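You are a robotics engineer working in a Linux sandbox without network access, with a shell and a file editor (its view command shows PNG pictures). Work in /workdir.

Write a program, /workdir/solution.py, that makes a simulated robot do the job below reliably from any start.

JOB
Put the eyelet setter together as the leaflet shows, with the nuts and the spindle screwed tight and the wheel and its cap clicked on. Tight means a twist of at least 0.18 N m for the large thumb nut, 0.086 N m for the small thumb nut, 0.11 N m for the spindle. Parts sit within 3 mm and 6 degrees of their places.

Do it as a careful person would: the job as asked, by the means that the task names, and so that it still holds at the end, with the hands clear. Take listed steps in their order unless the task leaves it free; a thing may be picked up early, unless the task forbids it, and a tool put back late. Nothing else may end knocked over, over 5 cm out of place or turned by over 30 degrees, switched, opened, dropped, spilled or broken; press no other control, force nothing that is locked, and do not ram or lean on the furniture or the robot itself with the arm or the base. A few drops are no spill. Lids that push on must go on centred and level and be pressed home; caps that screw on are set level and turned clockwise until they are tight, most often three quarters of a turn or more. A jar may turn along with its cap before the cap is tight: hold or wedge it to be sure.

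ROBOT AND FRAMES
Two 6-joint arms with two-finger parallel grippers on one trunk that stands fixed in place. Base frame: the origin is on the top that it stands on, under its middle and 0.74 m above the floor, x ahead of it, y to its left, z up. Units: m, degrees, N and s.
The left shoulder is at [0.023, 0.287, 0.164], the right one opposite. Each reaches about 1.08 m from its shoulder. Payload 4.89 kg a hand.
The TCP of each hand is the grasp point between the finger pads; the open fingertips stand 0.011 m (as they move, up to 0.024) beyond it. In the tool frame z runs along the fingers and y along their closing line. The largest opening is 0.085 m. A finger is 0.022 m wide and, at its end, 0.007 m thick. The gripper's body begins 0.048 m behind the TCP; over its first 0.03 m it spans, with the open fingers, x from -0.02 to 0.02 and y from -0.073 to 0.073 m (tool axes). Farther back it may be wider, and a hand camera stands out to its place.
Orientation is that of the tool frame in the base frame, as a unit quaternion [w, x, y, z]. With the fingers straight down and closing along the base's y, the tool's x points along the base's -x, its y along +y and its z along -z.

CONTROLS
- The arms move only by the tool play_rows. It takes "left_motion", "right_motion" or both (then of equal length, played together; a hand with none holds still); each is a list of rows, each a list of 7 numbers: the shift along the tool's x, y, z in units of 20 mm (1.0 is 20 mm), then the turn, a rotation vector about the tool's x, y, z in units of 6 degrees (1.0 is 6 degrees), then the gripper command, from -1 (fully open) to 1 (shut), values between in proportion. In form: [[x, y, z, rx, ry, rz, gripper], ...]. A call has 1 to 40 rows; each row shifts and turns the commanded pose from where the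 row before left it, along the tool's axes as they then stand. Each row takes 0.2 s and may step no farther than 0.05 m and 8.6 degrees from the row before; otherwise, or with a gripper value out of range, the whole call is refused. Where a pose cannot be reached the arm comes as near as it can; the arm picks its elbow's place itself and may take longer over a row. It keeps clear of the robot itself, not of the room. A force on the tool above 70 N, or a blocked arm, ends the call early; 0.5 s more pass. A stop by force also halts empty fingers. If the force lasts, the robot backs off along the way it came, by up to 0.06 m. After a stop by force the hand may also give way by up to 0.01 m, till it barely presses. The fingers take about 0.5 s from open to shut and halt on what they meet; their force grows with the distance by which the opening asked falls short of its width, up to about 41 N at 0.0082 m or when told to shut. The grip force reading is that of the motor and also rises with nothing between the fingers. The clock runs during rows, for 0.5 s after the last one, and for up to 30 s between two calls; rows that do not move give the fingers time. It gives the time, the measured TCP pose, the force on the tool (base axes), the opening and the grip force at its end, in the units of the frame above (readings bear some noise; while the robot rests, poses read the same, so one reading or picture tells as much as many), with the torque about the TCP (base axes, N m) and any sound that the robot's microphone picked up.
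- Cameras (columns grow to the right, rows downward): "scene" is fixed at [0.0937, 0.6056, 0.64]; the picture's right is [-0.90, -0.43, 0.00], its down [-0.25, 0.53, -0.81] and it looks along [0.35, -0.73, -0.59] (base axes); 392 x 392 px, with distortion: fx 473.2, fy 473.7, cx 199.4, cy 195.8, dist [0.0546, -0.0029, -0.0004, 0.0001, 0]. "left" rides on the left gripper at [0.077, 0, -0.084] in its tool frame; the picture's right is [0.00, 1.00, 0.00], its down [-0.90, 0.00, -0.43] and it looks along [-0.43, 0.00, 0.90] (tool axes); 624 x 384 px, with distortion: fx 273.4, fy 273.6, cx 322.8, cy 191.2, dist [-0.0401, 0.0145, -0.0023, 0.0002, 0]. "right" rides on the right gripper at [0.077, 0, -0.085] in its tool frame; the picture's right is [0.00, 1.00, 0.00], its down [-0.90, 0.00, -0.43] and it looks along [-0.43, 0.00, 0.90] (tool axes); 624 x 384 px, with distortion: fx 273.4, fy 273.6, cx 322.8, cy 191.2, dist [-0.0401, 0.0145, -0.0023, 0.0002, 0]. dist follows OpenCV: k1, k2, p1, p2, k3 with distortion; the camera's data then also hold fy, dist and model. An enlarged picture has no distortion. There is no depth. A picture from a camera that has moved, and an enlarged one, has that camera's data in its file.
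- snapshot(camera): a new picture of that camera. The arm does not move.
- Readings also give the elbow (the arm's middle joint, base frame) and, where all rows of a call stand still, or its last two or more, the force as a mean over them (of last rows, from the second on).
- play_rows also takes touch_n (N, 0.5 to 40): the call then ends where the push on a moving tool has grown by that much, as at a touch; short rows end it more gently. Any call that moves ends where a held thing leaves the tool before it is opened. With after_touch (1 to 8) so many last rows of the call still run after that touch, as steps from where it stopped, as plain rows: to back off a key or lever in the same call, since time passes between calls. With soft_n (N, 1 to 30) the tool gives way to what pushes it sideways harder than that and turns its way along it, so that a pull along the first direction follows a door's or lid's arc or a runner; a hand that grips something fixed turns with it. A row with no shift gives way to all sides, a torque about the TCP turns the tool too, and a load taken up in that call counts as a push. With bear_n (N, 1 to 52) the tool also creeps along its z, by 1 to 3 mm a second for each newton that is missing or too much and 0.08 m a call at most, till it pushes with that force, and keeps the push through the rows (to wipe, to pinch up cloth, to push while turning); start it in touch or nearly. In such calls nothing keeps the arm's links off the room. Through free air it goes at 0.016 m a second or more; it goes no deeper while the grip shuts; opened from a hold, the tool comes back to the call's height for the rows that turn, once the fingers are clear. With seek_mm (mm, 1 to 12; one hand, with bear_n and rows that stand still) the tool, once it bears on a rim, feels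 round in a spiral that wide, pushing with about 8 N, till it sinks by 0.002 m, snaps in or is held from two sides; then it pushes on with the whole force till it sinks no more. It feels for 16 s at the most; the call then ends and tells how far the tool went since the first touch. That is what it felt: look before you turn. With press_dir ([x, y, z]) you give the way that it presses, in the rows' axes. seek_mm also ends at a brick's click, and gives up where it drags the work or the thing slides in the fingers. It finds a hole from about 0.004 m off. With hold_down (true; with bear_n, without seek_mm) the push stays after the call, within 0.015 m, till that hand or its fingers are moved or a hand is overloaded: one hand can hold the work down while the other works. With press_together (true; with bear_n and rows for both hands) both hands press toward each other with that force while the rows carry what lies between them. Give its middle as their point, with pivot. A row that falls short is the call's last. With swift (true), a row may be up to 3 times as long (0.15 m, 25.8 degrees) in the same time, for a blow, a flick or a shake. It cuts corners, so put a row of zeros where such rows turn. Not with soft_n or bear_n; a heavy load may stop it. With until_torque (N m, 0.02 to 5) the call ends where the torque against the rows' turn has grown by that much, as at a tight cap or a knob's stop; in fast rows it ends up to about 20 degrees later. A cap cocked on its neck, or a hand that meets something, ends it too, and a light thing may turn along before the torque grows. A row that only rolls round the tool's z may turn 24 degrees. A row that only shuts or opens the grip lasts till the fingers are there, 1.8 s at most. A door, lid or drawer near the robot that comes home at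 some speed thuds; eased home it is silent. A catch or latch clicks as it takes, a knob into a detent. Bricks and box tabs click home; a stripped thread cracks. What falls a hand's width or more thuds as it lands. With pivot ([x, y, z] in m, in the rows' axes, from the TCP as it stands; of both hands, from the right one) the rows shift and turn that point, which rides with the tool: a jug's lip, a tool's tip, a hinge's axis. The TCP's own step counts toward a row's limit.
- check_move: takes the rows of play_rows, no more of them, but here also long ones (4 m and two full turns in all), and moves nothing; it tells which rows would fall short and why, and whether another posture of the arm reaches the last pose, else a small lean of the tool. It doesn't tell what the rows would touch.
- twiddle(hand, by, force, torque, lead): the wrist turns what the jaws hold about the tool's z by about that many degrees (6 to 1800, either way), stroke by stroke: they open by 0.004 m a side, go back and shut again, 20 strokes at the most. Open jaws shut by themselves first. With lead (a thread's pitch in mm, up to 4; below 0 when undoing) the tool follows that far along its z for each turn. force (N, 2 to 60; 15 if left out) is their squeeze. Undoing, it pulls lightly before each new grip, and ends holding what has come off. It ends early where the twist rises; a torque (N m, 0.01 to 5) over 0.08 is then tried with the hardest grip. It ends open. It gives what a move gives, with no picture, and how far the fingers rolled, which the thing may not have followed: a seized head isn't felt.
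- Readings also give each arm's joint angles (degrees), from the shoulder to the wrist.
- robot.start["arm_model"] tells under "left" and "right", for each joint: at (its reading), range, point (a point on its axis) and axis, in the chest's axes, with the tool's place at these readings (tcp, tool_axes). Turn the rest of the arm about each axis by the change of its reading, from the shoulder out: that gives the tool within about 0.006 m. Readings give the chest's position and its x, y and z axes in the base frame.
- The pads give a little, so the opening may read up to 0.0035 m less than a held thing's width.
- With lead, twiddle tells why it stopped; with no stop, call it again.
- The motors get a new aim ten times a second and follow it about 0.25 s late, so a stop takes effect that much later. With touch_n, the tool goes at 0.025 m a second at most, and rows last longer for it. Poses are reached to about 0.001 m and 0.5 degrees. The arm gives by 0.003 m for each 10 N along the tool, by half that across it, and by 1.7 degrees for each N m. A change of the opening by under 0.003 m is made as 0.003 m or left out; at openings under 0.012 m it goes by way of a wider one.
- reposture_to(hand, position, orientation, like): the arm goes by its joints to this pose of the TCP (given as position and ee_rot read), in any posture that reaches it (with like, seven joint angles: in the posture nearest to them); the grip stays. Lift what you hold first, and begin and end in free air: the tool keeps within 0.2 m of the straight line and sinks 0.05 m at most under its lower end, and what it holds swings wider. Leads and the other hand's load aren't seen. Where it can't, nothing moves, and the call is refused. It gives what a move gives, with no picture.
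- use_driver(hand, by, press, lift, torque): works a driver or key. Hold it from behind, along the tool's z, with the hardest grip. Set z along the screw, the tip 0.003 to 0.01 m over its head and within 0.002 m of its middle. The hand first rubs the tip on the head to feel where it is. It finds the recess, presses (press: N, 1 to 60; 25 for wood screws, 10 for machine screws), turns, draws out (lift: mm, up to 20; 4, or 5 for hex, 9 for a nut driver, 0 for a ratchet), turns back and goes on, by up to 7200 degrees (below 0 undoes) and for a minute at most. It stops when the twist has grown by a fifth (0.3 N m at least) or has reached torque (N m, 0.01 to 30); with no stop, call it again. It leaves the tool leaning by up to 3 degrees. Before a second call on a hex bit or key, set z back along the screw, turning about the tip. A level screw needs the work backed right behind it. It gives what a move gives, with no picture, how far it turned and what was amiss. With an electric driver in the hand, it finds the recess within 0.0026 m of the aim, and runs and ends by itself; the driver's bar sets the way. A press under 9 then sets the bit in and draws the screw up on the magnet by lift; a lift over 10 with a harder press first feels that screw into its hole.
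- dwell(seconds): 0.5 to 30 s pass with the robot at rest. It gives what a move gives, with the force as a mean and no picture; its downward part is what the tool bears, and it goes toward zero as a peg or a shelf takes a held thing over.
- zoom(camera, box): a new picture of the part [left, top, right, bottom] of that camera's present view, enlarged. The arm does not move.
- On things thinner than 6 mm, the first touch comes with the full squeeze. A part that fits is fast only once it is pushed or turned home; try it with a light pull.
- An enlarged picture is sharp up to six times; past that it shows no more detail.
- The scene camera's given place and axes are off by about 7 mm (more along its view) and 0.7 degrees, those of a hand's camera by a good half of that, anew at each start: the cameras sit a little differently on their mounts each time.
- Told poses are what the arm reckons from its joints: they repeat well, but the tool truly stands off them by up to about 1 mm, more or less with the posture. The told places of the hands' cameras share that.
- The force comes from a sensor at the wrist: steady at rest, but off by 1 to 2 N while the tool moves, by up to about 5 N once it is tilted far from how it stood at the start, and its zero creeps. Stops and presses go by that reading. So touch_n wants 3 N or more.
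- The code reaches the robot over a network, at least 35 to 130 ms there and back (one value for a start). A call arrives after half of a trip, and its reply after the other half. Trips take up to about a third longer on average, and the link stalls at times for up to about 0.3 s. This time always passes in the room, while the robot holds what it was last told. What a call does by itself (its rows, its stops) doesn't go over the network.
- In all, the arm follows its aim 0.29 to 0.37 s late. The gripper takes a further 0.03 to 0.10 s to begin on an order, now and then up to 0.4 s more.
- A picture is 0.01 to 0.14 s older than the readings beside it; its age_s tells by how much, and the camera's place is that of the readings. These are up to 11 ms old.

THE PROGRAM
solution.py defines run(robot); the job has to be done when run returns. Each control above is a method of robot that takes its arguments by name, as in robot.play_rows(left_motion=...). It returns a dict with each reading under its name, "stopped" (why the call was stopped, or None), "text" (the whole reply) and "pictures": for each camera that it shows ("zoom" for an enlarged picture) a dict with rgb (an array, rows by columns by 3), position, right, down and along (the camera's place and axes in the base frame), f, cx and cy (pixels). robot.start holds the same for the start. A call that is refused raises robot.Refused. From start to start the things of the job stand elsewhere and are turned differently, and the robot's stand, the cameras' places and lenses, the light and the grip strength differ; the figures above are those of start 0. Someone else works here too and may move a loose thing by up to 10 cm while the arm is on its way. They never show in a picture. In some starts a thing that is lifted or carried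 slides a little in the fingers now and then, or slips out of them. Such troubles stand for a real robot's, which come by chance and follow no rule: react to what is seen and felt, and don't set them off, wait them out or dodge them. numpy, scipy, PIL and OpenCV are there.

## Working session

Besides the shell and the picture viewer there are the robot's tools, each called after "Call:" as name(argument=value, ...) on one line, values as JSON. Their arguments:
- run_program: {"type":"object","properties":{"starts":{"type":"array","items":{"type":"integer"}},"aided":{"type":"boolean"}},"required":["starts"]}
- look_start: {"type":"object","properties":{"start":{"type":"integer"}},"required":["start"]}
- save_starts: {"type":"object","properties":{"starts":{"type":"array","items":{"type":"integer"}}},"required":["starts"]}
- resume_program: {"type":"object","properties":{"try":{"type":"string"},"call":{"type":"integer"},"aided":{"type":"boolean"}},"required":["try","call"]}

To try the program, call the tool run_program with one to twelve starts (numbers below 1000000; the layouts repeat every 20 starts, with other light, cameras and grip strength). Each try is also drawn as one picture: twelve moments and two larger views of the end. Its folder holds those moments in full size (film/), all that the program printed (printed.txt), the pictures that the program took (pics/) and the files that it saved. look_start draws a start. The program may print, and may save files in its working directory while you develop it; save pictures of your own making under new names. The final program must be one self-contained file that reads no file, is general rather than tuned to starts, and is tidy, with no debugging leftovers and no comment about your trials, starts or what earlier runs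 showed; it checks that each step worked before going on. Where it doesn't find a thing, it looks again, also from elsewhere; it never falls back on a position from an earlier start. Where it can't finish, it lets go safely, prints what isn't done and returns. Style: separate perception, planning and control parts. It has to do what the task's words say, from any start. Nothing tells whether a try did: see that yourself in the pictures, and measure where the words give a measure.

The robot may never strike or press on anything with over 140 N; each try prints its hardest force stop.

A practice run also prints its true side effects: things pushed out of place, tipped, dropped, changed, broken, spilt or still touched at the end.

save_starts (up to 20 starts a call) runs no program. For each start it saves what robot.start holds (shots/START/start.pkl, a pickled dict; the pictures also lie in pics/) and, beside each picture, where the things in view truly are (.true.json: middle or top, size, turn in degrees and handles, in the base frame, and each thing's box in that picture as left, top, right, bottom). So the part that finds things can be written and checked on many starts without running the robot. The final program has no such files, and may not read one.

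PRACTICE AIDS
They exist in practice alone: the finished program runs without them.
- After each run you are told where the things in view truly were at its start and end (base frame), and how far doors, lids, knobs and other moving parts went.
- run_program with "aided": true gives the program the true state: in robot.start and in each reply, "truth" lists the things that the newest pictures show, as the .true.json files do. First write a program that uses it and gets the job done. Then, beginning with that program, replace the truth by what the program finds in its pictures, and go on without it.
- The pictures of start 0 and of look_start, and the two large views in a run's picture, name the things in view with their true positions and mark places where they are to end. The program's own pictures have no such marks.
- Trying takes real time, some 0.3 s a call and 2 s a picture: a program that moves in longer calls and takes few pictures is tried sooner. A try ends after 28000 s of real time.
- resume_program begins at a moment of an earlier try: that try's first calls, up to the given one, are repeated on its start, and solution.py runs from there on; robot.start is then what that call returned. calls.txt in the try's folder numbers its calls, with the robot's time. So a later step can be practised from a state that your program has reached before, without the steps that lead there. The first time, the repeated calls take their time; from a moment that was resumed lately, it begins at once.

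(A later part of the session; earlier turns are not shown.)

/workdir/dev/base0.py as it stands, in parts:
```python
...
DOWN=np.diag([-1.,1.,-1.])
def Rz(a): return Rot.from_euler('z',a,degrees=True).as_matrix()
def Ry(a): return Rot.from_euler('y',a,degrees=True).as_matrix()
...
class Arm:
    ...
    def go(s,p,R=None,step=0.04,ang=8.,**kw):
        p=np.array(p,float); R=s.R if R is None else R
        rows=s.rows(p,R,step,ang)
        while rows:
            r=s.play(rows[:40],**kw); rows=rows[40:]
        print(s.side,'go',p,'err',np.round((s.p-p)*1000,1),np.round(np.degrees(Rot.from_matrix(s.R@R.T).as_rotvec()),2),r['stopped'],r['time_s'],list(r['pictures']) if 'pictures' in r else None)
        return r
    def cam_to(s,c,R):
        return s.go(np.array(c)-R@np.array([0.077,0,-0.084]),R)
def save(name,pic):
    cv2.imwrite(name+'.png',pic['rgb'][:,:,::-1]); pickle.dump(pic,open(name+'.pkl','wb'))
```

Call:
run_program(starts=[0], aided=true)

```text
start 0: the program ran to its end; ended at 6 s after 12 calls; force stops 0; side effects: none; picture: runs/003_start0/film.png
truly, at the start (base frame, m): lower die middle [0.48, -0.005, 0.037], turned -90.0 degrees; cloth fence middle [0.27, -0.14, 0.016], turned -87.0 degrees; return spring middle [0.414, 0.175, 0.029], turned -161.0 degrees; buffer middle [0.232, 0.113, 0.015], turned 59.0 degrees; return spring middle [0.427, -0.306, 0.029], turned -54.0 degrees; buffer middle [0.309, -0.247, 0.015], turned -107.0 degrees; ram plate middle [0.36, 0.162, 0.016], turned -87.0 degrees; top punch middle [0.499, -0.428, 0.028], turned -34.0 degrees; yoke middle [0.37, -0.43, 0.016], turned -18.0 degrees; large thumb nut middle [0.154, -0.114, 0.007], turned 50.0 degrees; large thumb nut middle [0.265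, -0.275, 0.016], turned 90.0 degrees; small thumb nut middle [0.275, 0.141, 0.016], turned -168.0 degrees; spindle middle [0.491, -0.21, 0.022], turned -122.0 degrees; hand wheel middle [0.548, 0.169, 0.02], turned -26.0 degrees; hub cap middle [0.439, -0.254, 0.015], turned -122.0 degrees; leaflet middle [0.634, -0.14, 0.142], turned -90.0 degrees
truly, at the end (base frame, m): lower die middle [0.48, -0.005, 0.037], turned -90.0 degrees; cloth fence middle [0.27, -0.14, 0.016], turned -87.0 degrees; return spring middle [0.414, 0.175, 0.029], turned -161.0 degrees; buffer middle [0.232, 0.113, 0.015], turned 59.0 degrees; return spring middle [0.427, -0.306, 0.029], turned -54.0 degrees; buffer middle [0.309, -0.247, 0.015], turned -107.0 degrees; ram plate middle [0.36, 0.162, 0.016], turned -87.0 degrees; top punch middle [0.499, -0.428, 0.028], turned -34.0 degrees; yoke middle [0.37, -0.43, 0.016], turned -18.0 degrees; large thumb nut middle [0.154, -0.114, 0.007], turned 50.0 degrees; large thumb nut middle [0.265, -0.275, 0.016], turned 90.0 degrees; small thumb nut middle [0.275, 0.141, 0.016], turned -168.0 degrees; spindle middle [0.491, -0.21, 0.022], turned -122.0 degrees; hand wheel middle [0.548, 0.169, 0.02], turned -26.0 degrees; hub cap middle [0.439, -0.254, 0.015], turned -122.0 degrees; leaflet middle [0.634, -0.14, 0.142], turned -90.0 degrees
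-0.428, 0.028], 'size': [0.02, 0.02, 0.037], 'yaw': -34.0, 'tilt': 0, 'foot_top_z': [0.009, 0.046]}, {'name': 'yoke', 'centre': [0.37, -0.43, 0.016], 'size': [0.128, 0.034, 0.014], 'yaw': -18.0, 'tilt': 0, 'foot_top_z': [0.009, 0.023]}, {'name': 'large thumb nut', 'centre': [0.154, -0.114, 0.007], 'size': [0.028, 0.028, 0.014], 'yaw': 50.0, 'tilt': 0, 'foot_top_z': [0.0, 0.014]}, {'name': 'large thumb nut', 'centre': [0.265, -0.275, 0.016], 'size': [0.028, 0.028, 0.014], 'yaw': 90.0, 'tilt': 0, 'foot_top_z': [0.009, 0.023]}, {'name': 'small thumb nut', 'centre': [0.275, 0.141, 0.016], 'size': [0.022, 0.022, 0.014], 'yaw': -168.0, 'tilt': 0, 'foot_top_z': [0.009, 0.023]}, {'name': 'spindle', 'centre': [0.491, -0.21, 0.022], 'size': [0.026, 0.026, 0.056], 'yaw': -122.0, 'tilt': 90, 'foot_top_z': [0.009, 0.035]}, {'name': 'hand wheel', 'centre': [0.548, 0.169, 0.02], 'size': [0.058, 0.058, 0.021], 'yaw': -26.0, 'tilt': 0, 'foot_top_z': [0.009, 0.03]}, {'name': 'hub cap', 'centre': [0.439, -0.254, 0.015], 'size': [0.019, 0.019, 0.012], 'yaw': -122.0, 'tilt': 0, 'foot_top_z': [0.009, 0.021]}, {'name': 'leaflet', 'centre': [0.634, -0.14, 0.142], 'size': [0.42, 0.193, 0.265], 'yaw': -90.0, 'tilt': 0, 'foot_top_z': [0.009, 0.274]}]
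right go [ 0.5  -0.55  0.35] err [-0.2 -0.1  0. ] [0.23 0.   0.  ] None 2.4 []
left go [ 0.47795513 -0.14        0.31205661] err [-0.9  0.2 -0.2] [0.   0.09 0.  ] None 4.9 []
time_s: 4.9
left_position: [0.4771, -0.1398, 0.3119]
left_ee_rot: [0.3, 0.0, 0.954, 0.0]
left_force: [0.7, -1.3, 1.7]
left_wrist_torque: [0.13, 0.26, 0.09]
left_finger_gap: 0.0853
left_grip_force: 0.1
left_joint angles: [51.2, 19.1, 0.0, 85.0, 127.7, 116.5, 45.6]
left_elbow: [0.1421, 0.307, 0.566]
right_position: [0.4997, -0.5503, 0.35]
right_ee_rot: [-0.001, 0.001, 1.0, 0.001]
right_force: [0.4, 0.7, 0.4]
right_wrist_torque: [-0.1, 0.07, 0.01]
right_finger_gap: 0.0853
right_grip_force: 0.0
right_joint angles: [-33.5, -7.1, 0.0, 96.2, 89.0, 90.0, -33.4]
right_elbow: [0.02, -0.385, 0.586]
left joints allow a turn about the tool's z of: [220.0, -130.0]
chest position: [0.0, -0.0002, 0.1639]
chest axes: [[1.0, -0.0001, 0.0], [0.0001, 1.0, 0.0], [0.0, 0.0, 1.0]]
3.71 times; it has an f, cx and cy of its own {'position': array([ 0.3658, -0.1391,  0.337 ]), 'right': array([ 0.0016,  1.    , -0.0017]), 'down': array([4.944e-01, 7.000e-04, 8.692e-01]), 'along': array([ 0.8692, -0.0022, -0.4944]), 'f': 1013.4, 'cx': 775.5, 'cy': 646.1, 'age_s': 0.087, 'rgb': (382, 624, 3)}
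```

```bash
cd /workdir; ls -R runs/003_start0 | head -70; cat runs/003_start0/calls.txt
```

```text
runs/003_start0:
calls.txt
film
film.png
leaf.pkl
leaf.png
pics
printed.txt
solution.py
z0.pkl
z0.png
z1.pkl
z1.png
z2.pkl
z2.png
z3.pkl
z3.png
z4.pkl
z4.png
z5.pkl
z5.png
z6.pkl
z6.png
z7.pkl
z7.png
z8.pkl
z8.png

runs/003_start0/film:
00_0s.png
01_0s.png
02_0s.png
03_5s.png
04_5s.png
05_5s.png
06_5s.png
07_5s.png
08_5s.png
09_6s.png
10_6s.png
11_6s.png

runs/003_start0/pics:
000_left.json
000_left.png
000_right.json
000_right.png
000_scene.json
000_scene.png
003_left.json
003_left.png
005_zoom.json
005_zoom.png
006_zoom.json
006_zoom.png
007_zoom.json
007_zoom.png
008_zoom.json
008_zoom.png
009_zoom.json
009_zoom.png
010_zoom.json
010_zoom.png
011_zoom.json
011_zoom.png
012_zoom.json
012_zoom.png
013_zoom.json
013_zoom.png
1 2.4 s play_rows
2 4.9 s play_rows
3 5.0 s snapshot
4 5.2 s zoom
5 5.3 s zoom
6 5.5 s zoom
7 5.7 s zoom
8 5.8 s zoom
9 5.9 s zoom
10 6.1 s zoom
11 6.2 s zoom
12 6.4 s zoom
```

View /workdir/runs/003_start0/film.png

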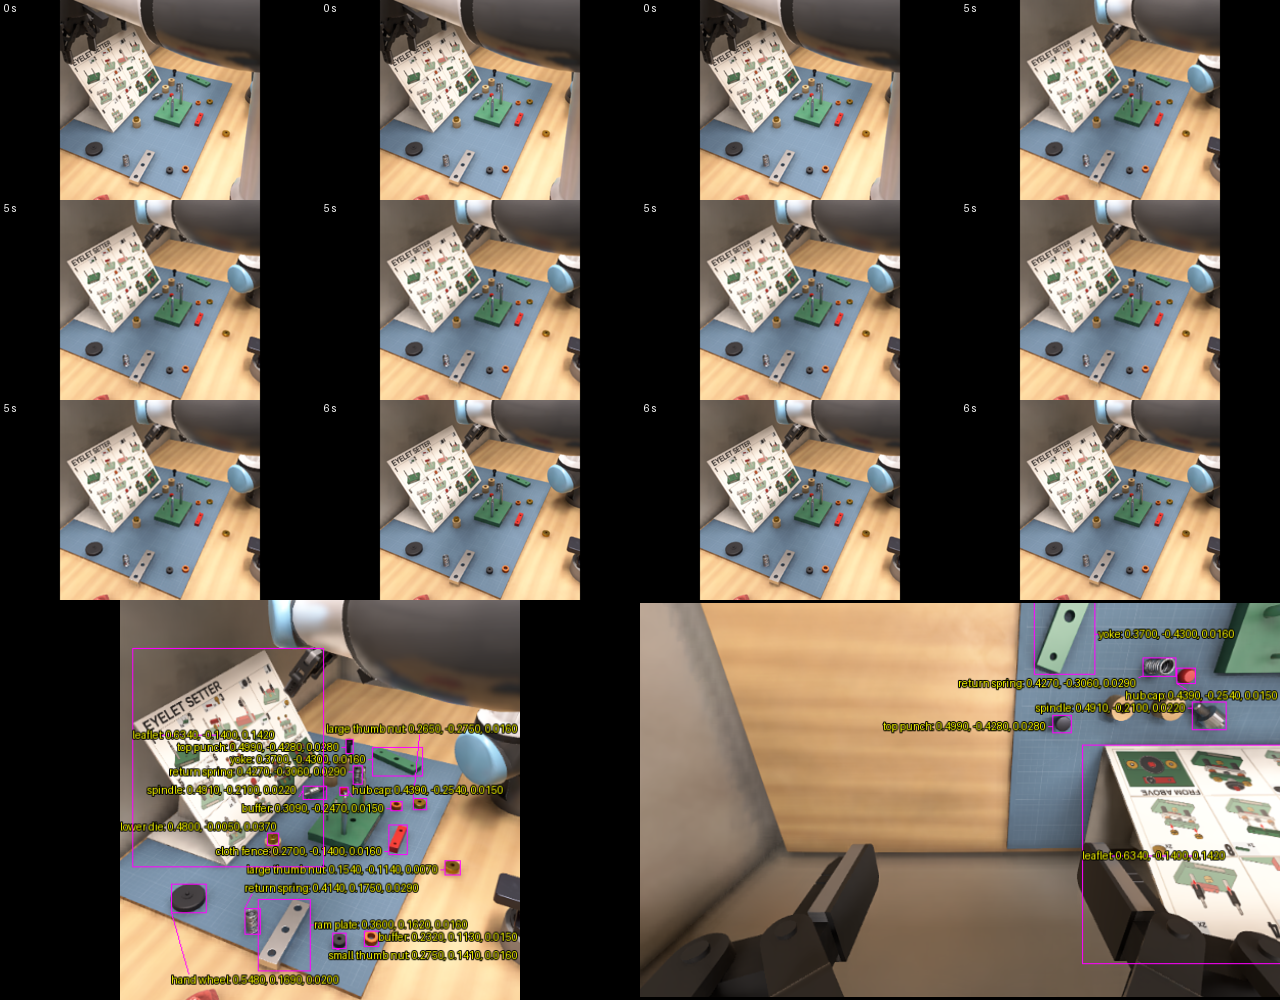

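```bash
cd /workdir; cat > dev/stitch.py <<'EOF'
import pickle,numpy as np,cv2,sys
d=sys.argv[1]
pics=[pickle.load(open(f'{d}/z{i}.pkl','rb')) for i in range(9)]
p0=pics[0]; f=1013.4
W,H=2000,1400; cx,cy=1000,750
out=np.zeros((H,W,3),np.uint8)
for p in pics:
    M=np.array([[f/p['f'],0,cx-p['cx']*f/p['f']],[0,f/p['f'],cy-p['cy']*f/p['f']]])
    w=cv2.warpAffine(p['rgb'],M,(W,H)); m=w.sum(2)>0
    m=cv2.erode(m.astype(np.uint8),np.ones((3,3)))>0
    out[m]=w[m]
out=out[::-1,::-1,::-1]
ys,xs=np.where(out.sum(2)>0)
out=out[ys.min():ys.max(),xs.min():xs.max()]
cv2.imwrite('pics/leaf.png',out);print(out.shape)
EOF
python3 dev/stitch.py runs/003_start0
```

```text
(1059, 1603, 3)
```

View /workdir/pics/leaf.png

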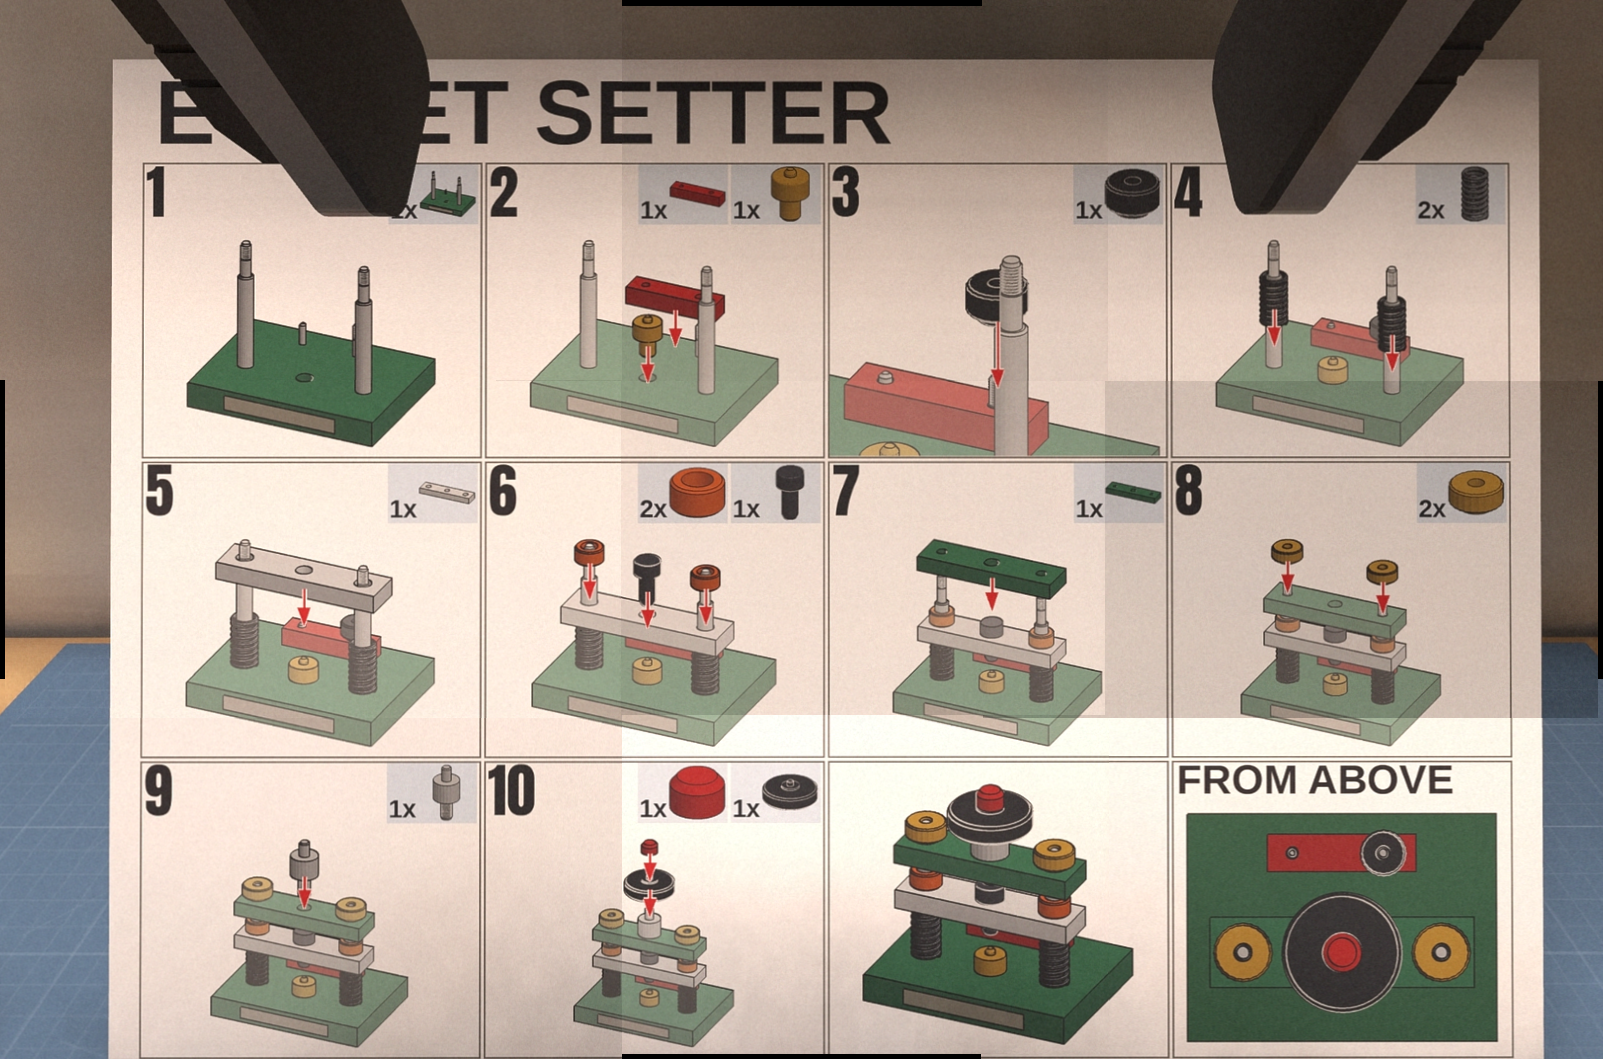

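```bash
cd /workdir; cat >> dev/base0.py <<'EOF'
def proj(pic,P):
    d=np.array(P)-pic['position']; x=d@pic['right']/(d@pic['along']); y=d@pic['down']/(d@pic['along'])
    if 'dist' in pic:
        k1,k2,p1,p2,k3=pic['dist']; r2=x*x+y*y; s=1+k1*r2+k2*r2*r2
        x,y=x*s+2*p1*x*y+p2*(r2+2*x*x),y*s+p1*(r2+2*y*y)+2*p2*x*y
    return np.array([pic['cx']+pic['f']*x,pic['cy']+pic.get('fy',pic['f'])*y])
CAMP=np.array([0.077,0,-0.084]); CAMA=np.array([-0.43,0,0.903]); CAMA/=np.linalg.norm(CAMA)
def look(arm,P,T,dist,name,w=156,up=0.):
    a=T@(Ry(-up)@CAMA)
    arm.cam_to(np.array(P)-a*dist,T)
    v=191-273.4*np.tan(np.radians(up)); h=w*384/624
    r=arm.robot.zoom(camera=arm.side,box=[322-w/2,v-h/2,322+w/2,v+h/2]); save(name,r['pictures']['zoom']); return r
EOF
cat > dev/e2.py <<'EOF'
def run(robot):
    L=Arm(robot,'left'); R=Arm(robot,'right')
    R.go([0.45,-0.6,0.35],DOWN)
    L.go([0.4,0.15,0.35],DOWN)
    T=Ry(-30)@DOWN
    for n,P in [('wheel',[0.548,0.169,0.02]),('spring',[0.414,0.175,0.029]),('ram',[0.36,0.162,0.016]),('die',[0.48,-0.005,0.037])]:
        look(L,P,DOWN,0.19,n+'_a',w=230 if n=='ram' else 120)
        look(L,P,T,0.19,n+'_b',w=230 if n=='ram' else 120,up=-10)
    for n,P in [('snut',[0.275,0.141,0.016]),('buf',[0.232,0.113,0.015])]:
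        look(L,P,DOWN,0.19,n+'_a',w=104)
        look(L,P,Rz(-60)@T,0.19,n+'_b',w=104,up=-10)
    L.go([0.3,0.1,0.25],DOWN)
    look(L,[0.38,-0.14,0.07],Rz(-80)@Ry(-40)@DOWN,0.28,'base_l',w=260)
    L.go([0.35,0.3,0.35],DOWN)
    R.go([0.4,-0.3,0.3],DOWN)
    look(R,[0.38,-0.14,0.05],Ry(25)@DOWN,0.3,'base_a',w=200)
    look(R,[0.38,-0.14,0.07],Ry(-35)@DOWN,0.25,'base_b',w=260)
    R.go([0.4,-0.3,0.3],DOWN)
    for n,P in [('spindle',[0.491,-0.21,0.022]),('cap',[0.439,-0.254,0.015]),('punch',[0.499,-0.428,0.028]),('yoke',[0.37,-0.43,0.016])]:
        look(R,P,DOWN,0.23,n+'_a',w=230 if n=='yoke' else 104)
        look(R,P,T,0.23,n+'_b',w=230 if n=='yoke' else 104,up=-10)
    for n,P in [('lnut',[0.265,-0.275,0.016]),('fence',[0.27,-0.14,0.016])]:
        look(R,P,DOWN,0.21,n+'_a',w=120)
        look(R,P,Rz(60)@T,0.21,n+'_b',w=120,up=-10)
EOF
cat dev/base0.py dev/e2.py > solution.py
```

```text
(no output)
```

Call:
run_program(starts=[0])

```text
start 0: the program ran to its end; ended at 72 s after 60 calls; force stops 0; side effects: none; picture: runs/004_start0/film.png
truly, at the start (base frame, m): lower die middle [0.48, -0.005, 0.037], turned -90.0 degrees; cloth fence middle [0.27, -0.14, 0.016], turned -87.0 degrees; return spring middle [0.414, 0.175, 0.029], turned -161.0 degrees; buffer middle [0.232, 0.113, 0.015], turned 59.0 degrees; return spring middle [0.427, -0.306, 0.029], turned -54.0 degrees; buffer middle [0.309, -0.247, 0.015], turned -107.0 degrees; ram plate middle [0.36, 0.162, 0.016], turned -87.0 degrees; top punch middle [0.499, -0.428, 0.028], turned -34.0 degrees; yoke middle [0.37, -0.43, 0.016], turned -18.0 degrees; large thumb nut middle [0.154, -0.114, 0.007], turned 50.0 degrees; large thumb nut middle [0.265, -0.275, 0.016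], turned 90.0 degrees; small thumb nut middle [0.275, 0.141, 0.016], turned -168.0 degrees; spindle middle [0.491, -0.21, 0.022], turned -122.0 degrees; hand wheel middle [0.548, 0.169, 0.02], turned -26.0 degrees; hub cap middle [0.439, -0.254, 0.015], turned -122.0 degrees; leaflet middle [0.634, -0.14, 0.142], turned -90.0 degrees
truly, at the end (base frame, m): lower die middle [0.48, -0.005, 0.037], turned -90.0 degrees; cloth fence middle [0.27, -0.14, 0.016], turned -87.0 degrees; return spring middle [0.414, 0.175, 0.029], turned -161.0 degrees; buffer middle [0.232, 0.113, 0.015], turned 59.0 degrees; return spring middle [0.427, -0.306, 0.029], turned -54.0 degrees; buffer middle [0.309, -0.247, 0.015], turned -107.0 degrees; ram plate middle [0.36, 0.162, 0.016], turned -87.0 degrees; top punch middle [0.499, -0.428, 0.028], turned -34.0 degrees; yoke middle [0.37, -0.43, 0.016], turned -18.0 degrees; large thumb nut middle [0.154, -0.114, 0.007], turned 50.0 degrees; large thumb nut middle [0.265, -0.275, 0.016], turned 90.0 degrees; small thumb nut middle [0.275, 0.141, 0.016], turned -168.0 degrees; spindle middle [0.491, -0.21, 0.022], turned -122.0 degrees; hand wheel middle [0.548, 0.169, 0.02], turned -26.0 degrees; hub cap middle [0.439, -0.254, 0.015], turned -122.0 degrees; setter base middle [0.38, -0.14, 0.071], turned -90.0 degrees
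1] None 14.1 []
left go [0.3332516 0.162     0.1150133] err [ 0.3 -0.1  0.1] [0.35 0.2  0.45] None 15.8 []
left go [ 0.47531262 -0.005       0.1245435 ] err [-1.1 -0.3  1.2] [ 0.11  0.   -0.34] None 18.0 []
left go [ 0.4532516 -0.005      0.1360133] err [-0.5  0.2 -0.5] [-0.5  -0.02  0.1 ] None 19.8 []
left go [0.27031262 0.141      0.1035435 ] err [ 0.3 -0.1  0.2] [ 0.23 -0.34 -0.23] None 22.2 []
left go [0.2616258 0.1641648 0.1150133] err [ 1.1 -3.2 -1.2] [1.8  3.16 6.27] None 25.0 []
left go [0.22731262 0.113      0.1025435 ] err [0.5 0.7 0.4] [ 0.   -0.11  0.11] None 27.6 []
left go [0.2186258 0.1361648 0.1140133] err [ 1.2 -3.7 -1.6] [2.31 4.24 9.18] None 30.3 []
left go [0.3  0.1  0.25] err [-0.1  0.1 -0.2] [-0.11 -0.11 -0.23] None 32.9 []
left go [ 0.35538793 -0.00041804  0.171424  ] err [-0.4 -0.4  0.2] [ 0.35 -0.01 -0.15] None 35.9 []
left go [0.35 0.3  0.35] err [-0.4  0.9 -2. ] [-0.46 -0.11  0.23] None 39.0 []
right go [ 0.4 -0.3  0.3] err [ 0.  -0.6 -1.2] [-0.11  0.11 -0.11] None 41.7 []
right go [ 0.41185972 -0.14        0.24131873] err [-0.9  0.1 -0.5] [-0.4  -0.29  0.32] None 43.6 []
right go [ 0.27374501 -0.14        0.16860168] err [0.1 0.9 0.8] [ 0.47  0.31 -0.33] None 46.1 []
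right go [ 0.4 -0.3  0.3] err [0.4 0.5 1. ] [0.   0.   0.11] None 48.6 []
right go [ 0.46911528 -0.21        0.14565792] err [-0.  -0.4 -0.6] [-0.23  0.11  0.11] None 50.5 []
right go [ 0.43573952 -0.21        0.14906791] err [ 0.2  0.  -0.3] [ 0.22 -0.02  0.06] None 52.3 []
right go [ 0.41711528 -0.254       0.13865792] err [ 0.3 -0.1  0.3] [-0.23 -0.34 -0.23] None 54.1 []
right go [ 0.38373952 -0.254       0.14206791] err [-0.2  0.5 -0.3] [-0.03  0.2   0.11] None 55.8 []
right go [ 0.47711528 -0.428       0.15165792] err [ 0.2 -0.5 -0.2] [0.11 0.   0.  ] None 57.8 []
right go [ 0.44373952 -0.428       0.15506791] err [-0.6  0.6  0.4] [-0.19  0.09 -0.17] None 59.7 []
right go [ 0.34811528 -0.43        0.13965792] err [ 0.7 -0.4 -0.3] [ 0.23 -0.34  0.11] None 61.5 []
right go [ 0.31473952 -0.43        0.14306791] err [15.5 -0.4 -2.1] [-0.03 13.9   0.11] None 63.1 []
right go [ 0.25171395 -0.275       0.12160071] err [-0.  -0.5 -0.5] [-0.23 -0.11 -0.11] None 65.0 []
right go [ 0.24449778 -0.31051089  0.1290406 ] err [ 5.6 26.7 -5.9] [-12.06  20.56 -44.71] None 66.6 []
right go [ 0.25671395 -0.14        0.12160071] err [ 0.2 -0.5  0.7] [ 0.11 -0.23 -0.23] None 69.3 []
right go [ 0.24949778 -0.17551089  0.1290406 ] err [ 1.   3.1 -0.5] [-1.18  2.02 -4.2 ] None 72.1 []
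```

```bash
cd /workdir; cat > dev/mont.py <<'EOF'
import sys,cv2,numpy as np
# mont.py out cols scale files...
out,cols,sc=sys.argv[1],int(sys.argv[2]),float(sys.argv[3])
ims=[]
for f in sys.argv[4:]:
    im=cv2.imread(f)
    if im is None: continue
    im=cv2.resize(im,None,fx=sc,fy=sc,interpolation=cv2.INTER_AREA)
    cv2.putText(im,f.split('/')[-1][:-4],(3,14),0,0.5,(0,255,255),1); ims.append(im)
h=max(i.shape[0] for i in ims); w=max(i.shape[1] for i in ims)
rows=(len(ims)+cols-1)//cols
o=np.zeros((rows*h,cols*w,3),np.uint8)
for k,i in enumerate(ims): o[k//cols*h:k//cols*h+i.shape[0],k%cols*w:k%cols*w+i.shape[1]]=i
cv2.imwrite(out,o)
EOF
d=runs/004_start0; python3 dev/mont.py pics/m1.png 3 0.85 $d/{wheel,spring,ram,die,snut,buf}_{a,b}.png; python3 dev/mont.py pics/m2.png 3 0.85 $d/{spindle,cap,punch,yoke,lnut,fence}_{a,b}.png;  python3 dev/mont.py pics/m3.png 2 1.2 $d/base_*.png; cat $d/printed.txt | head -12
```

```text
right go [ 0.45 -0.6   0.35] err [0.1 0.6 0.1] [0.23 0.   0.  ] None 2.8 []
left go [0.4  0.15 0.35] err [-0.2  0.3 -0.2] [ 0.   -0.11  0.  ] None 4.4 []
left go [0.54331262 0.169      0.1075435 ] err [-0.7 -0.8 -0.1] [0.   0.11 0.  ] None 6.8 []
left go [0.5212516 0.169     0.1190133] err [ 0.3 -0.3  0.3] [ 0.03  0.2  -0.11] None 8.7 []
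left go [0.40931262 0.175      0.1165435 ] err [-0.5  0.1 -0.9] [ 0.11 -0.34  0.  ] None 10.6 []
left go [0.3872516 0.175     0.1280133] err [1.1 0.6 0.5] [-0.22  0.09 -0.06] None 12.3 []
left go [0.35531262 0.162      0.1035435 ] err [-0.4 -0.4 -0. ] [-0.11 -0.11 -0.11] None 14.1 []
left go [0.3332516 0.162     0.1150133] err [ 0.3 -0.1  0.1] [0.35 0.2  0.45] None 15.8 []
left go [ 0.47531262 -0.005       0.1245435 ] err [-1.1 -0.3  1.2] [ 0.11  0.   -0.34] None 18.0 []
left go [ 0.4532516 -0.005      0.1360133] err [-0.5  0.2 -0.5] [-0.5  -0.02  0.1 ] None 19.8 []
left go [0.27031262 0.141      0.1035435 ] err [ 0.3 -0.1  0.2] [ 0.23 -0.34 -0.23] None 22.2 []
left go [0.2616258 0.1641648 0.1150133] err [ 1.1 -3.2 -1.2] [1.8  3.16 6.27] None 25.0 []
```

View /workdir/pics/m1.png

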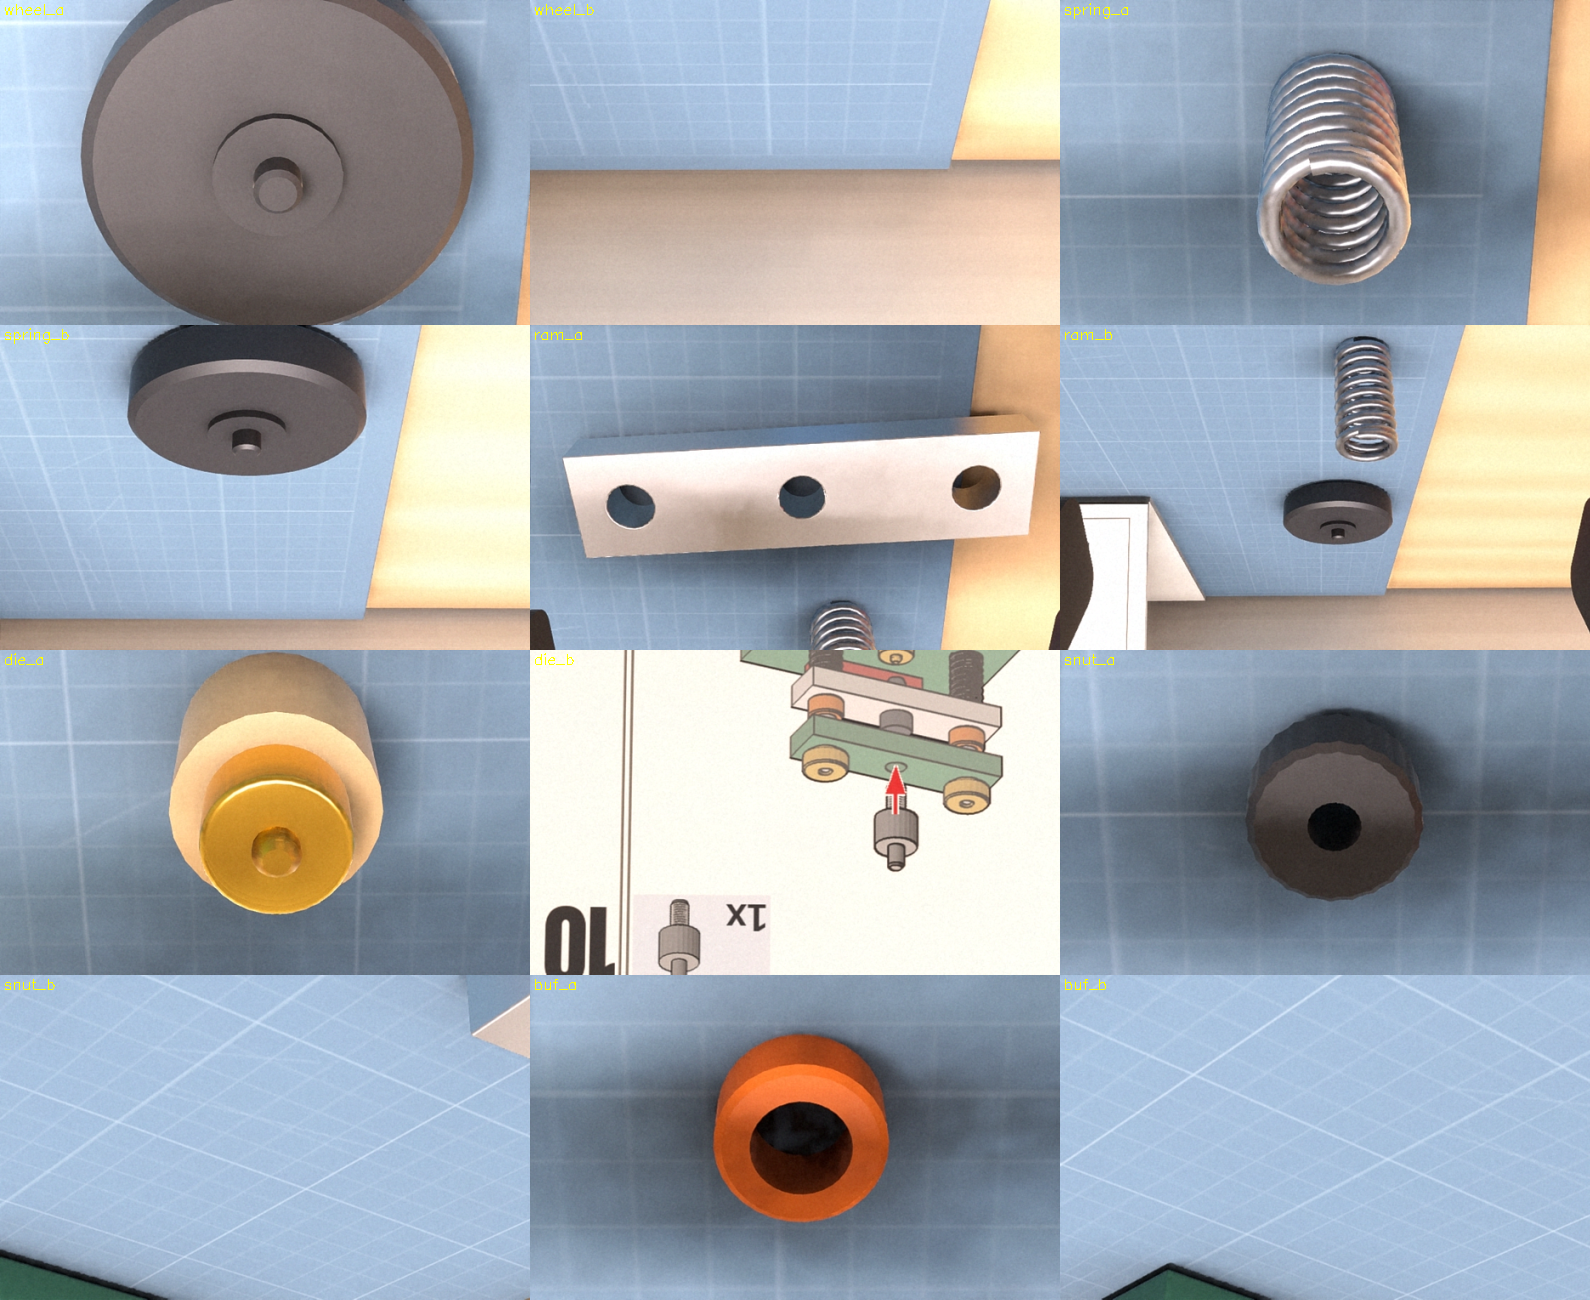

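View /workdir/pics/m2.png

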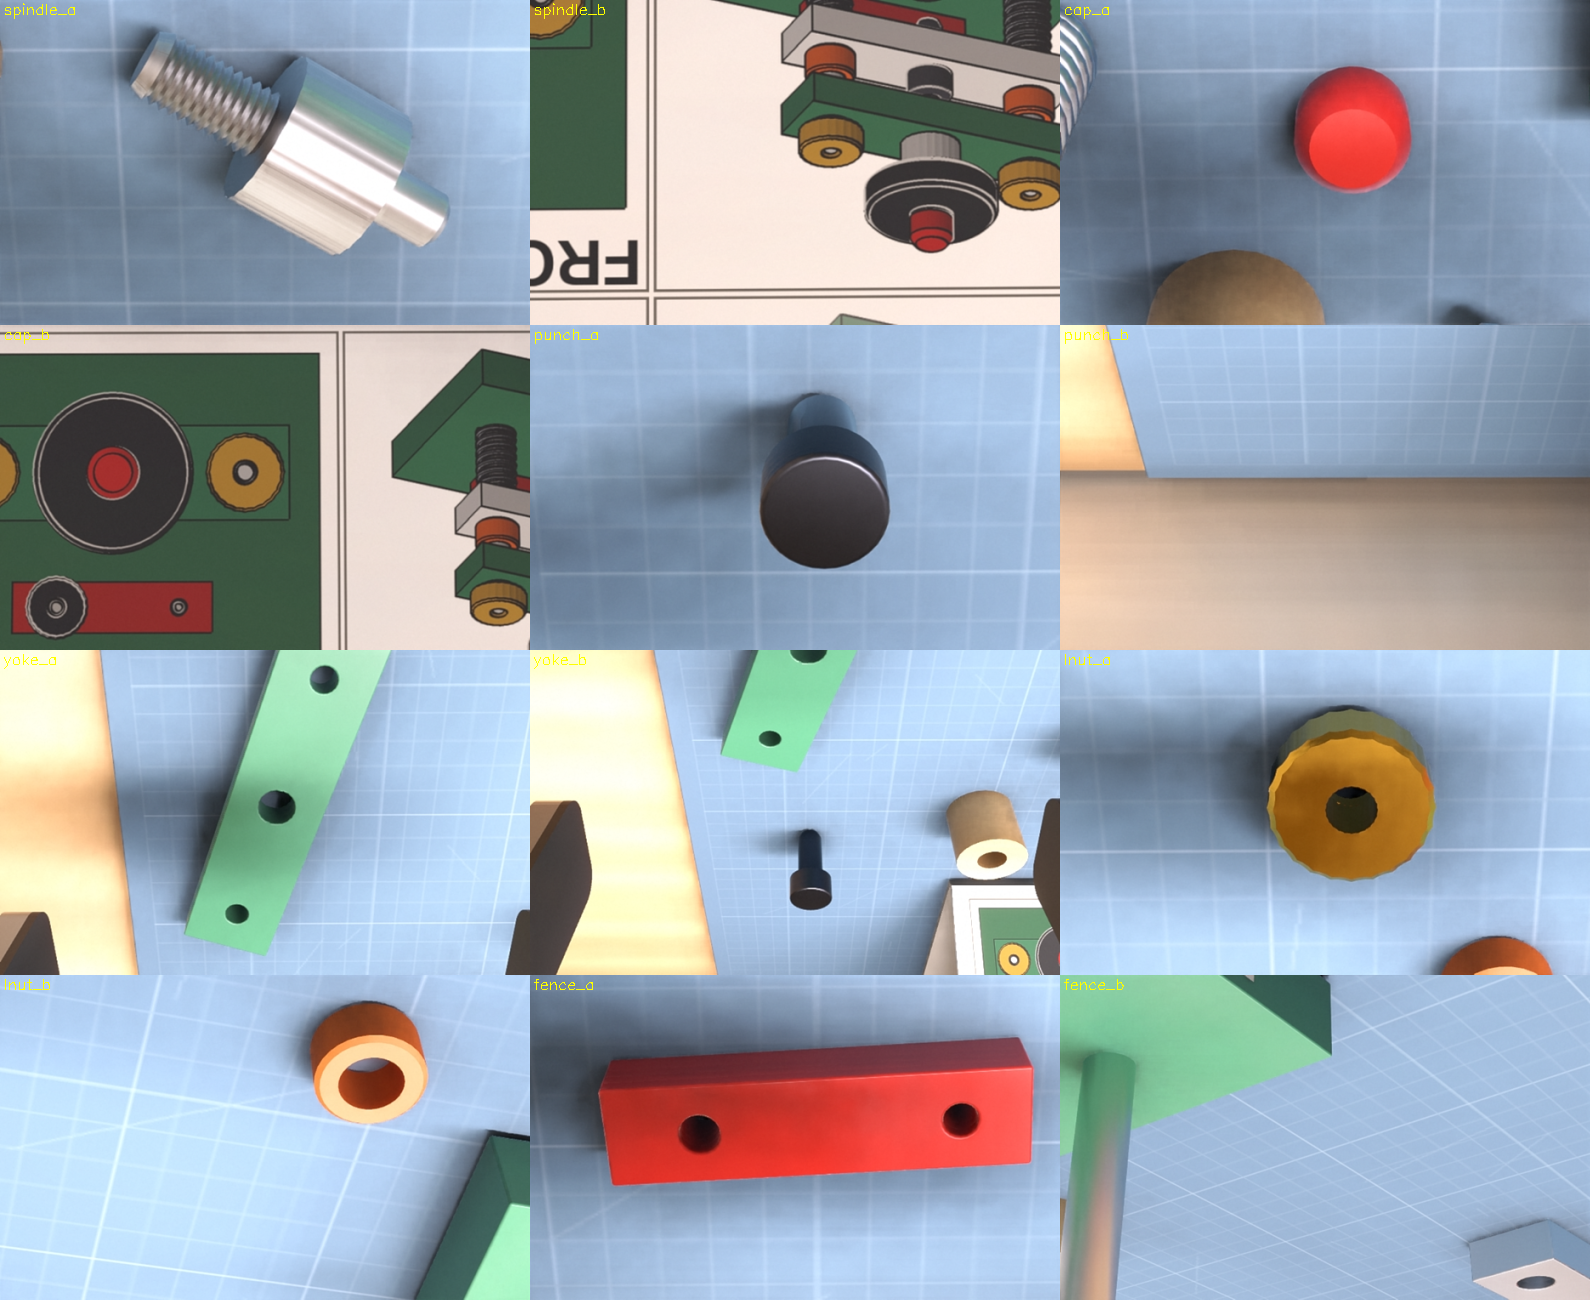

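View /workdir/pics/m3.png

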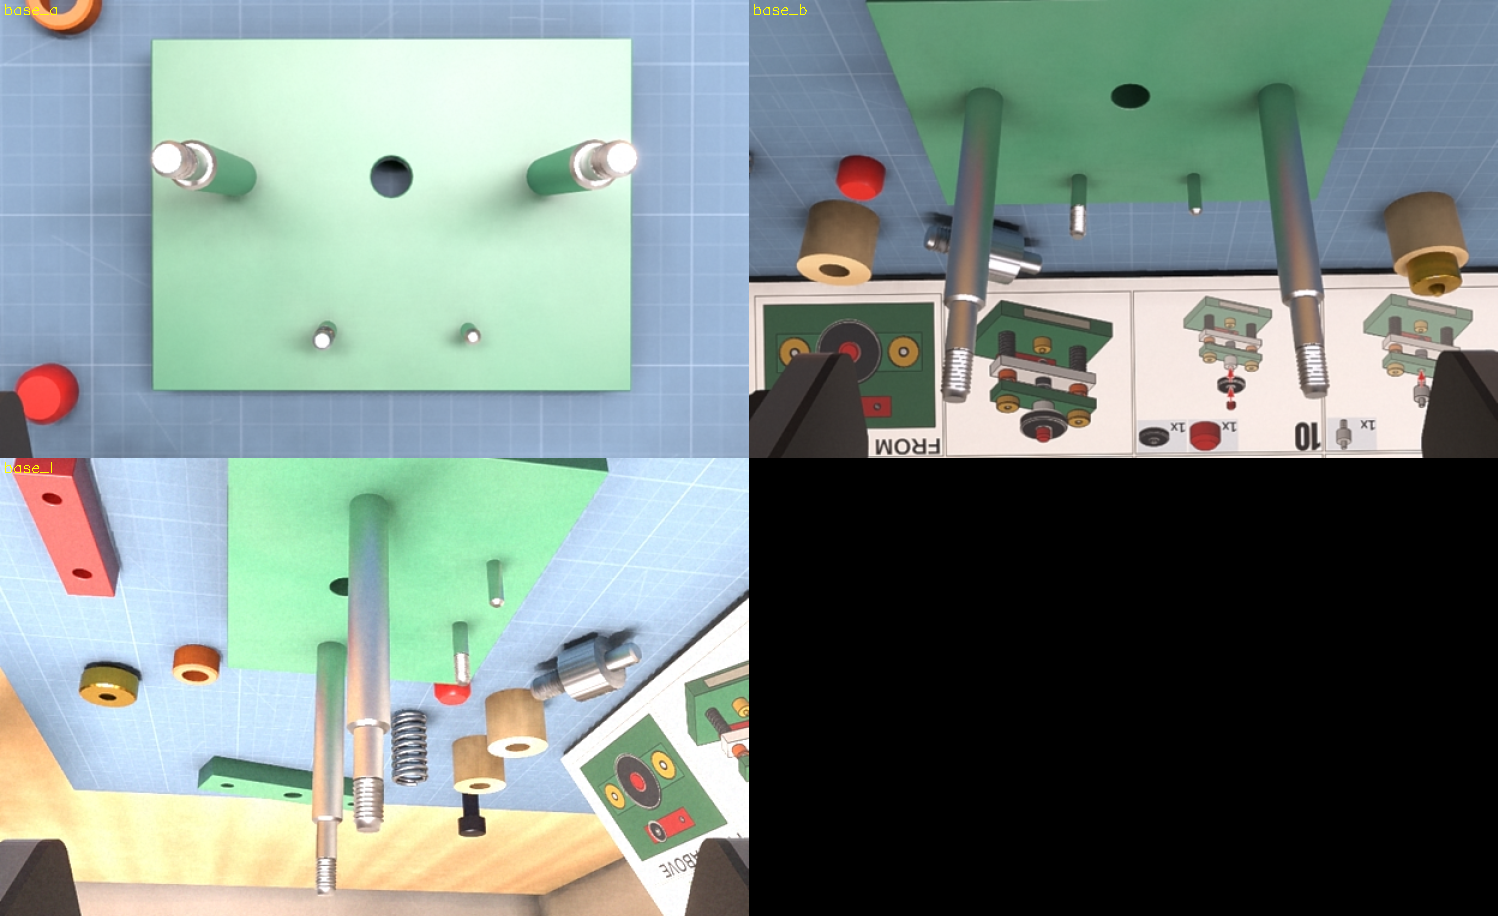

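```bash
cd /workdir; sed -i 's/a=T@(Ry(-up)@CAMA)/a=T@(Ry(up)@CAMA)/' dev/base0.py
cat >> dev/base0.py <<'EOF'
def settle(arm,p,R):
    arm.go(p,R,ang=6)
    if np.linalg.norm(arm.p-p)>0.002: arm.go(p,R)
def shot(arm,P,size,name):
    r=arm.r; 
    cam=dict(position=arm.p+arm.R@CAMP,right=arm.R[:,1],along=arm.R@CAMA,down=np.cross(arm.R@CAMA,arm.R[:,1]),f=273.4,cx=322.8,cy=191.2)
    u,v=proj(cam,P); w=max(104,273.4*size/np.linalg.norm(np.array(P)-cam['position'])); h=w*384/624
    u=np.clip(u,w/2,624-w/2); v=np.clip(v,h/2,384-h/2)
    r=arm.robot.zoom(camera=arm.side,box=[u-w/2,v-h/2,u+w/2,v+h/2]); save(name,r['pictures']['zoom']); return r
EOF
cat > dev/e3.py <<'EOF'
def run(robot):
    L=Arm(robot,'left'); R=Arm(robot,'right')
    L.go([0.38,0.15,0.33],DOWN)
    T=Rz(90)@Ry(-64.6)@DOWN
    R.go([0.38,-0.35,0.38],Rz(45)@Ry(-30)@DOWN,ang=5)
    settle(R,np.array([0.38,-0.25,0.42])-T@CAMP,T)
    print(R.r['text'])
    for k,(yaw,g) in enumerate([(0,-1),(0,0.4),(90,0.4),(90,-1),(-90,0.3)]):
        L.g=g; settle(L,np.array([0.38,0.15,0.33]),Rz(yaw)@DOWN); L.go(L.p,L.R);L.go(L.p,L.R)
        r=shot(R,[0.38,0.15,0.42],0.42,f'g{k}')
        pickle.dump((L.p,L.R,L.r['left_finger_gap']),open(f'gp{k}.pkl','wb')); print(L.r['left_finger_gap'])
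    L.g=-1
    L.go([0.38,0.3,0.35],DOWN)
    R.go([0.35,-0.3,0.35],DOWN,ang=5)
    T=Ry(-40)@DOWN
    for k,(c,P,s) in enumerate([([0.15,-0.14,0.1],[0.38,-0.14,0.075],0.22),([0.2,-0.14,0.12],[0.42,-0.14,0.04],0.1),([0.2,-0.14,0.14],[0.37,-0.187,0.11],0.08),([0.25,-0.3,0.11],[0.48,-0.3,0.03],0.13),([0.25,-0.42,0.11],[0.499,-0.428,0.03],0.08)]):
        R.go(R.p+[0,0,0.1],R.R) if k else None
        p=np.array(c)-T@CAMP
        if k in (1,2): p[0]=min(p[0],0.33)
        settle(R,p+[0,0,0.1],T)
        settle(R,p,T); shot(R,P,s,f's{k}')
    R.go([0.35,-0.4,0.35],DOWN,ang=5)
    for k,(c,P,s) in enumerate([([0.28,0.0,0.1],[0.48,-0.005,0.04],0.08),([0.36,0.1,0.12],[0.548,0.169,0.02],0.08)]):
        p=np.array(c)-T@CAMP
        settle(L,p+[0,0,0.1],T)
        settle(L,p,T); shot(L,P,s,f't{k}')
EOF
cat dev/base0.py dev/e3.py > solution.py
```

```text
(no output)
```

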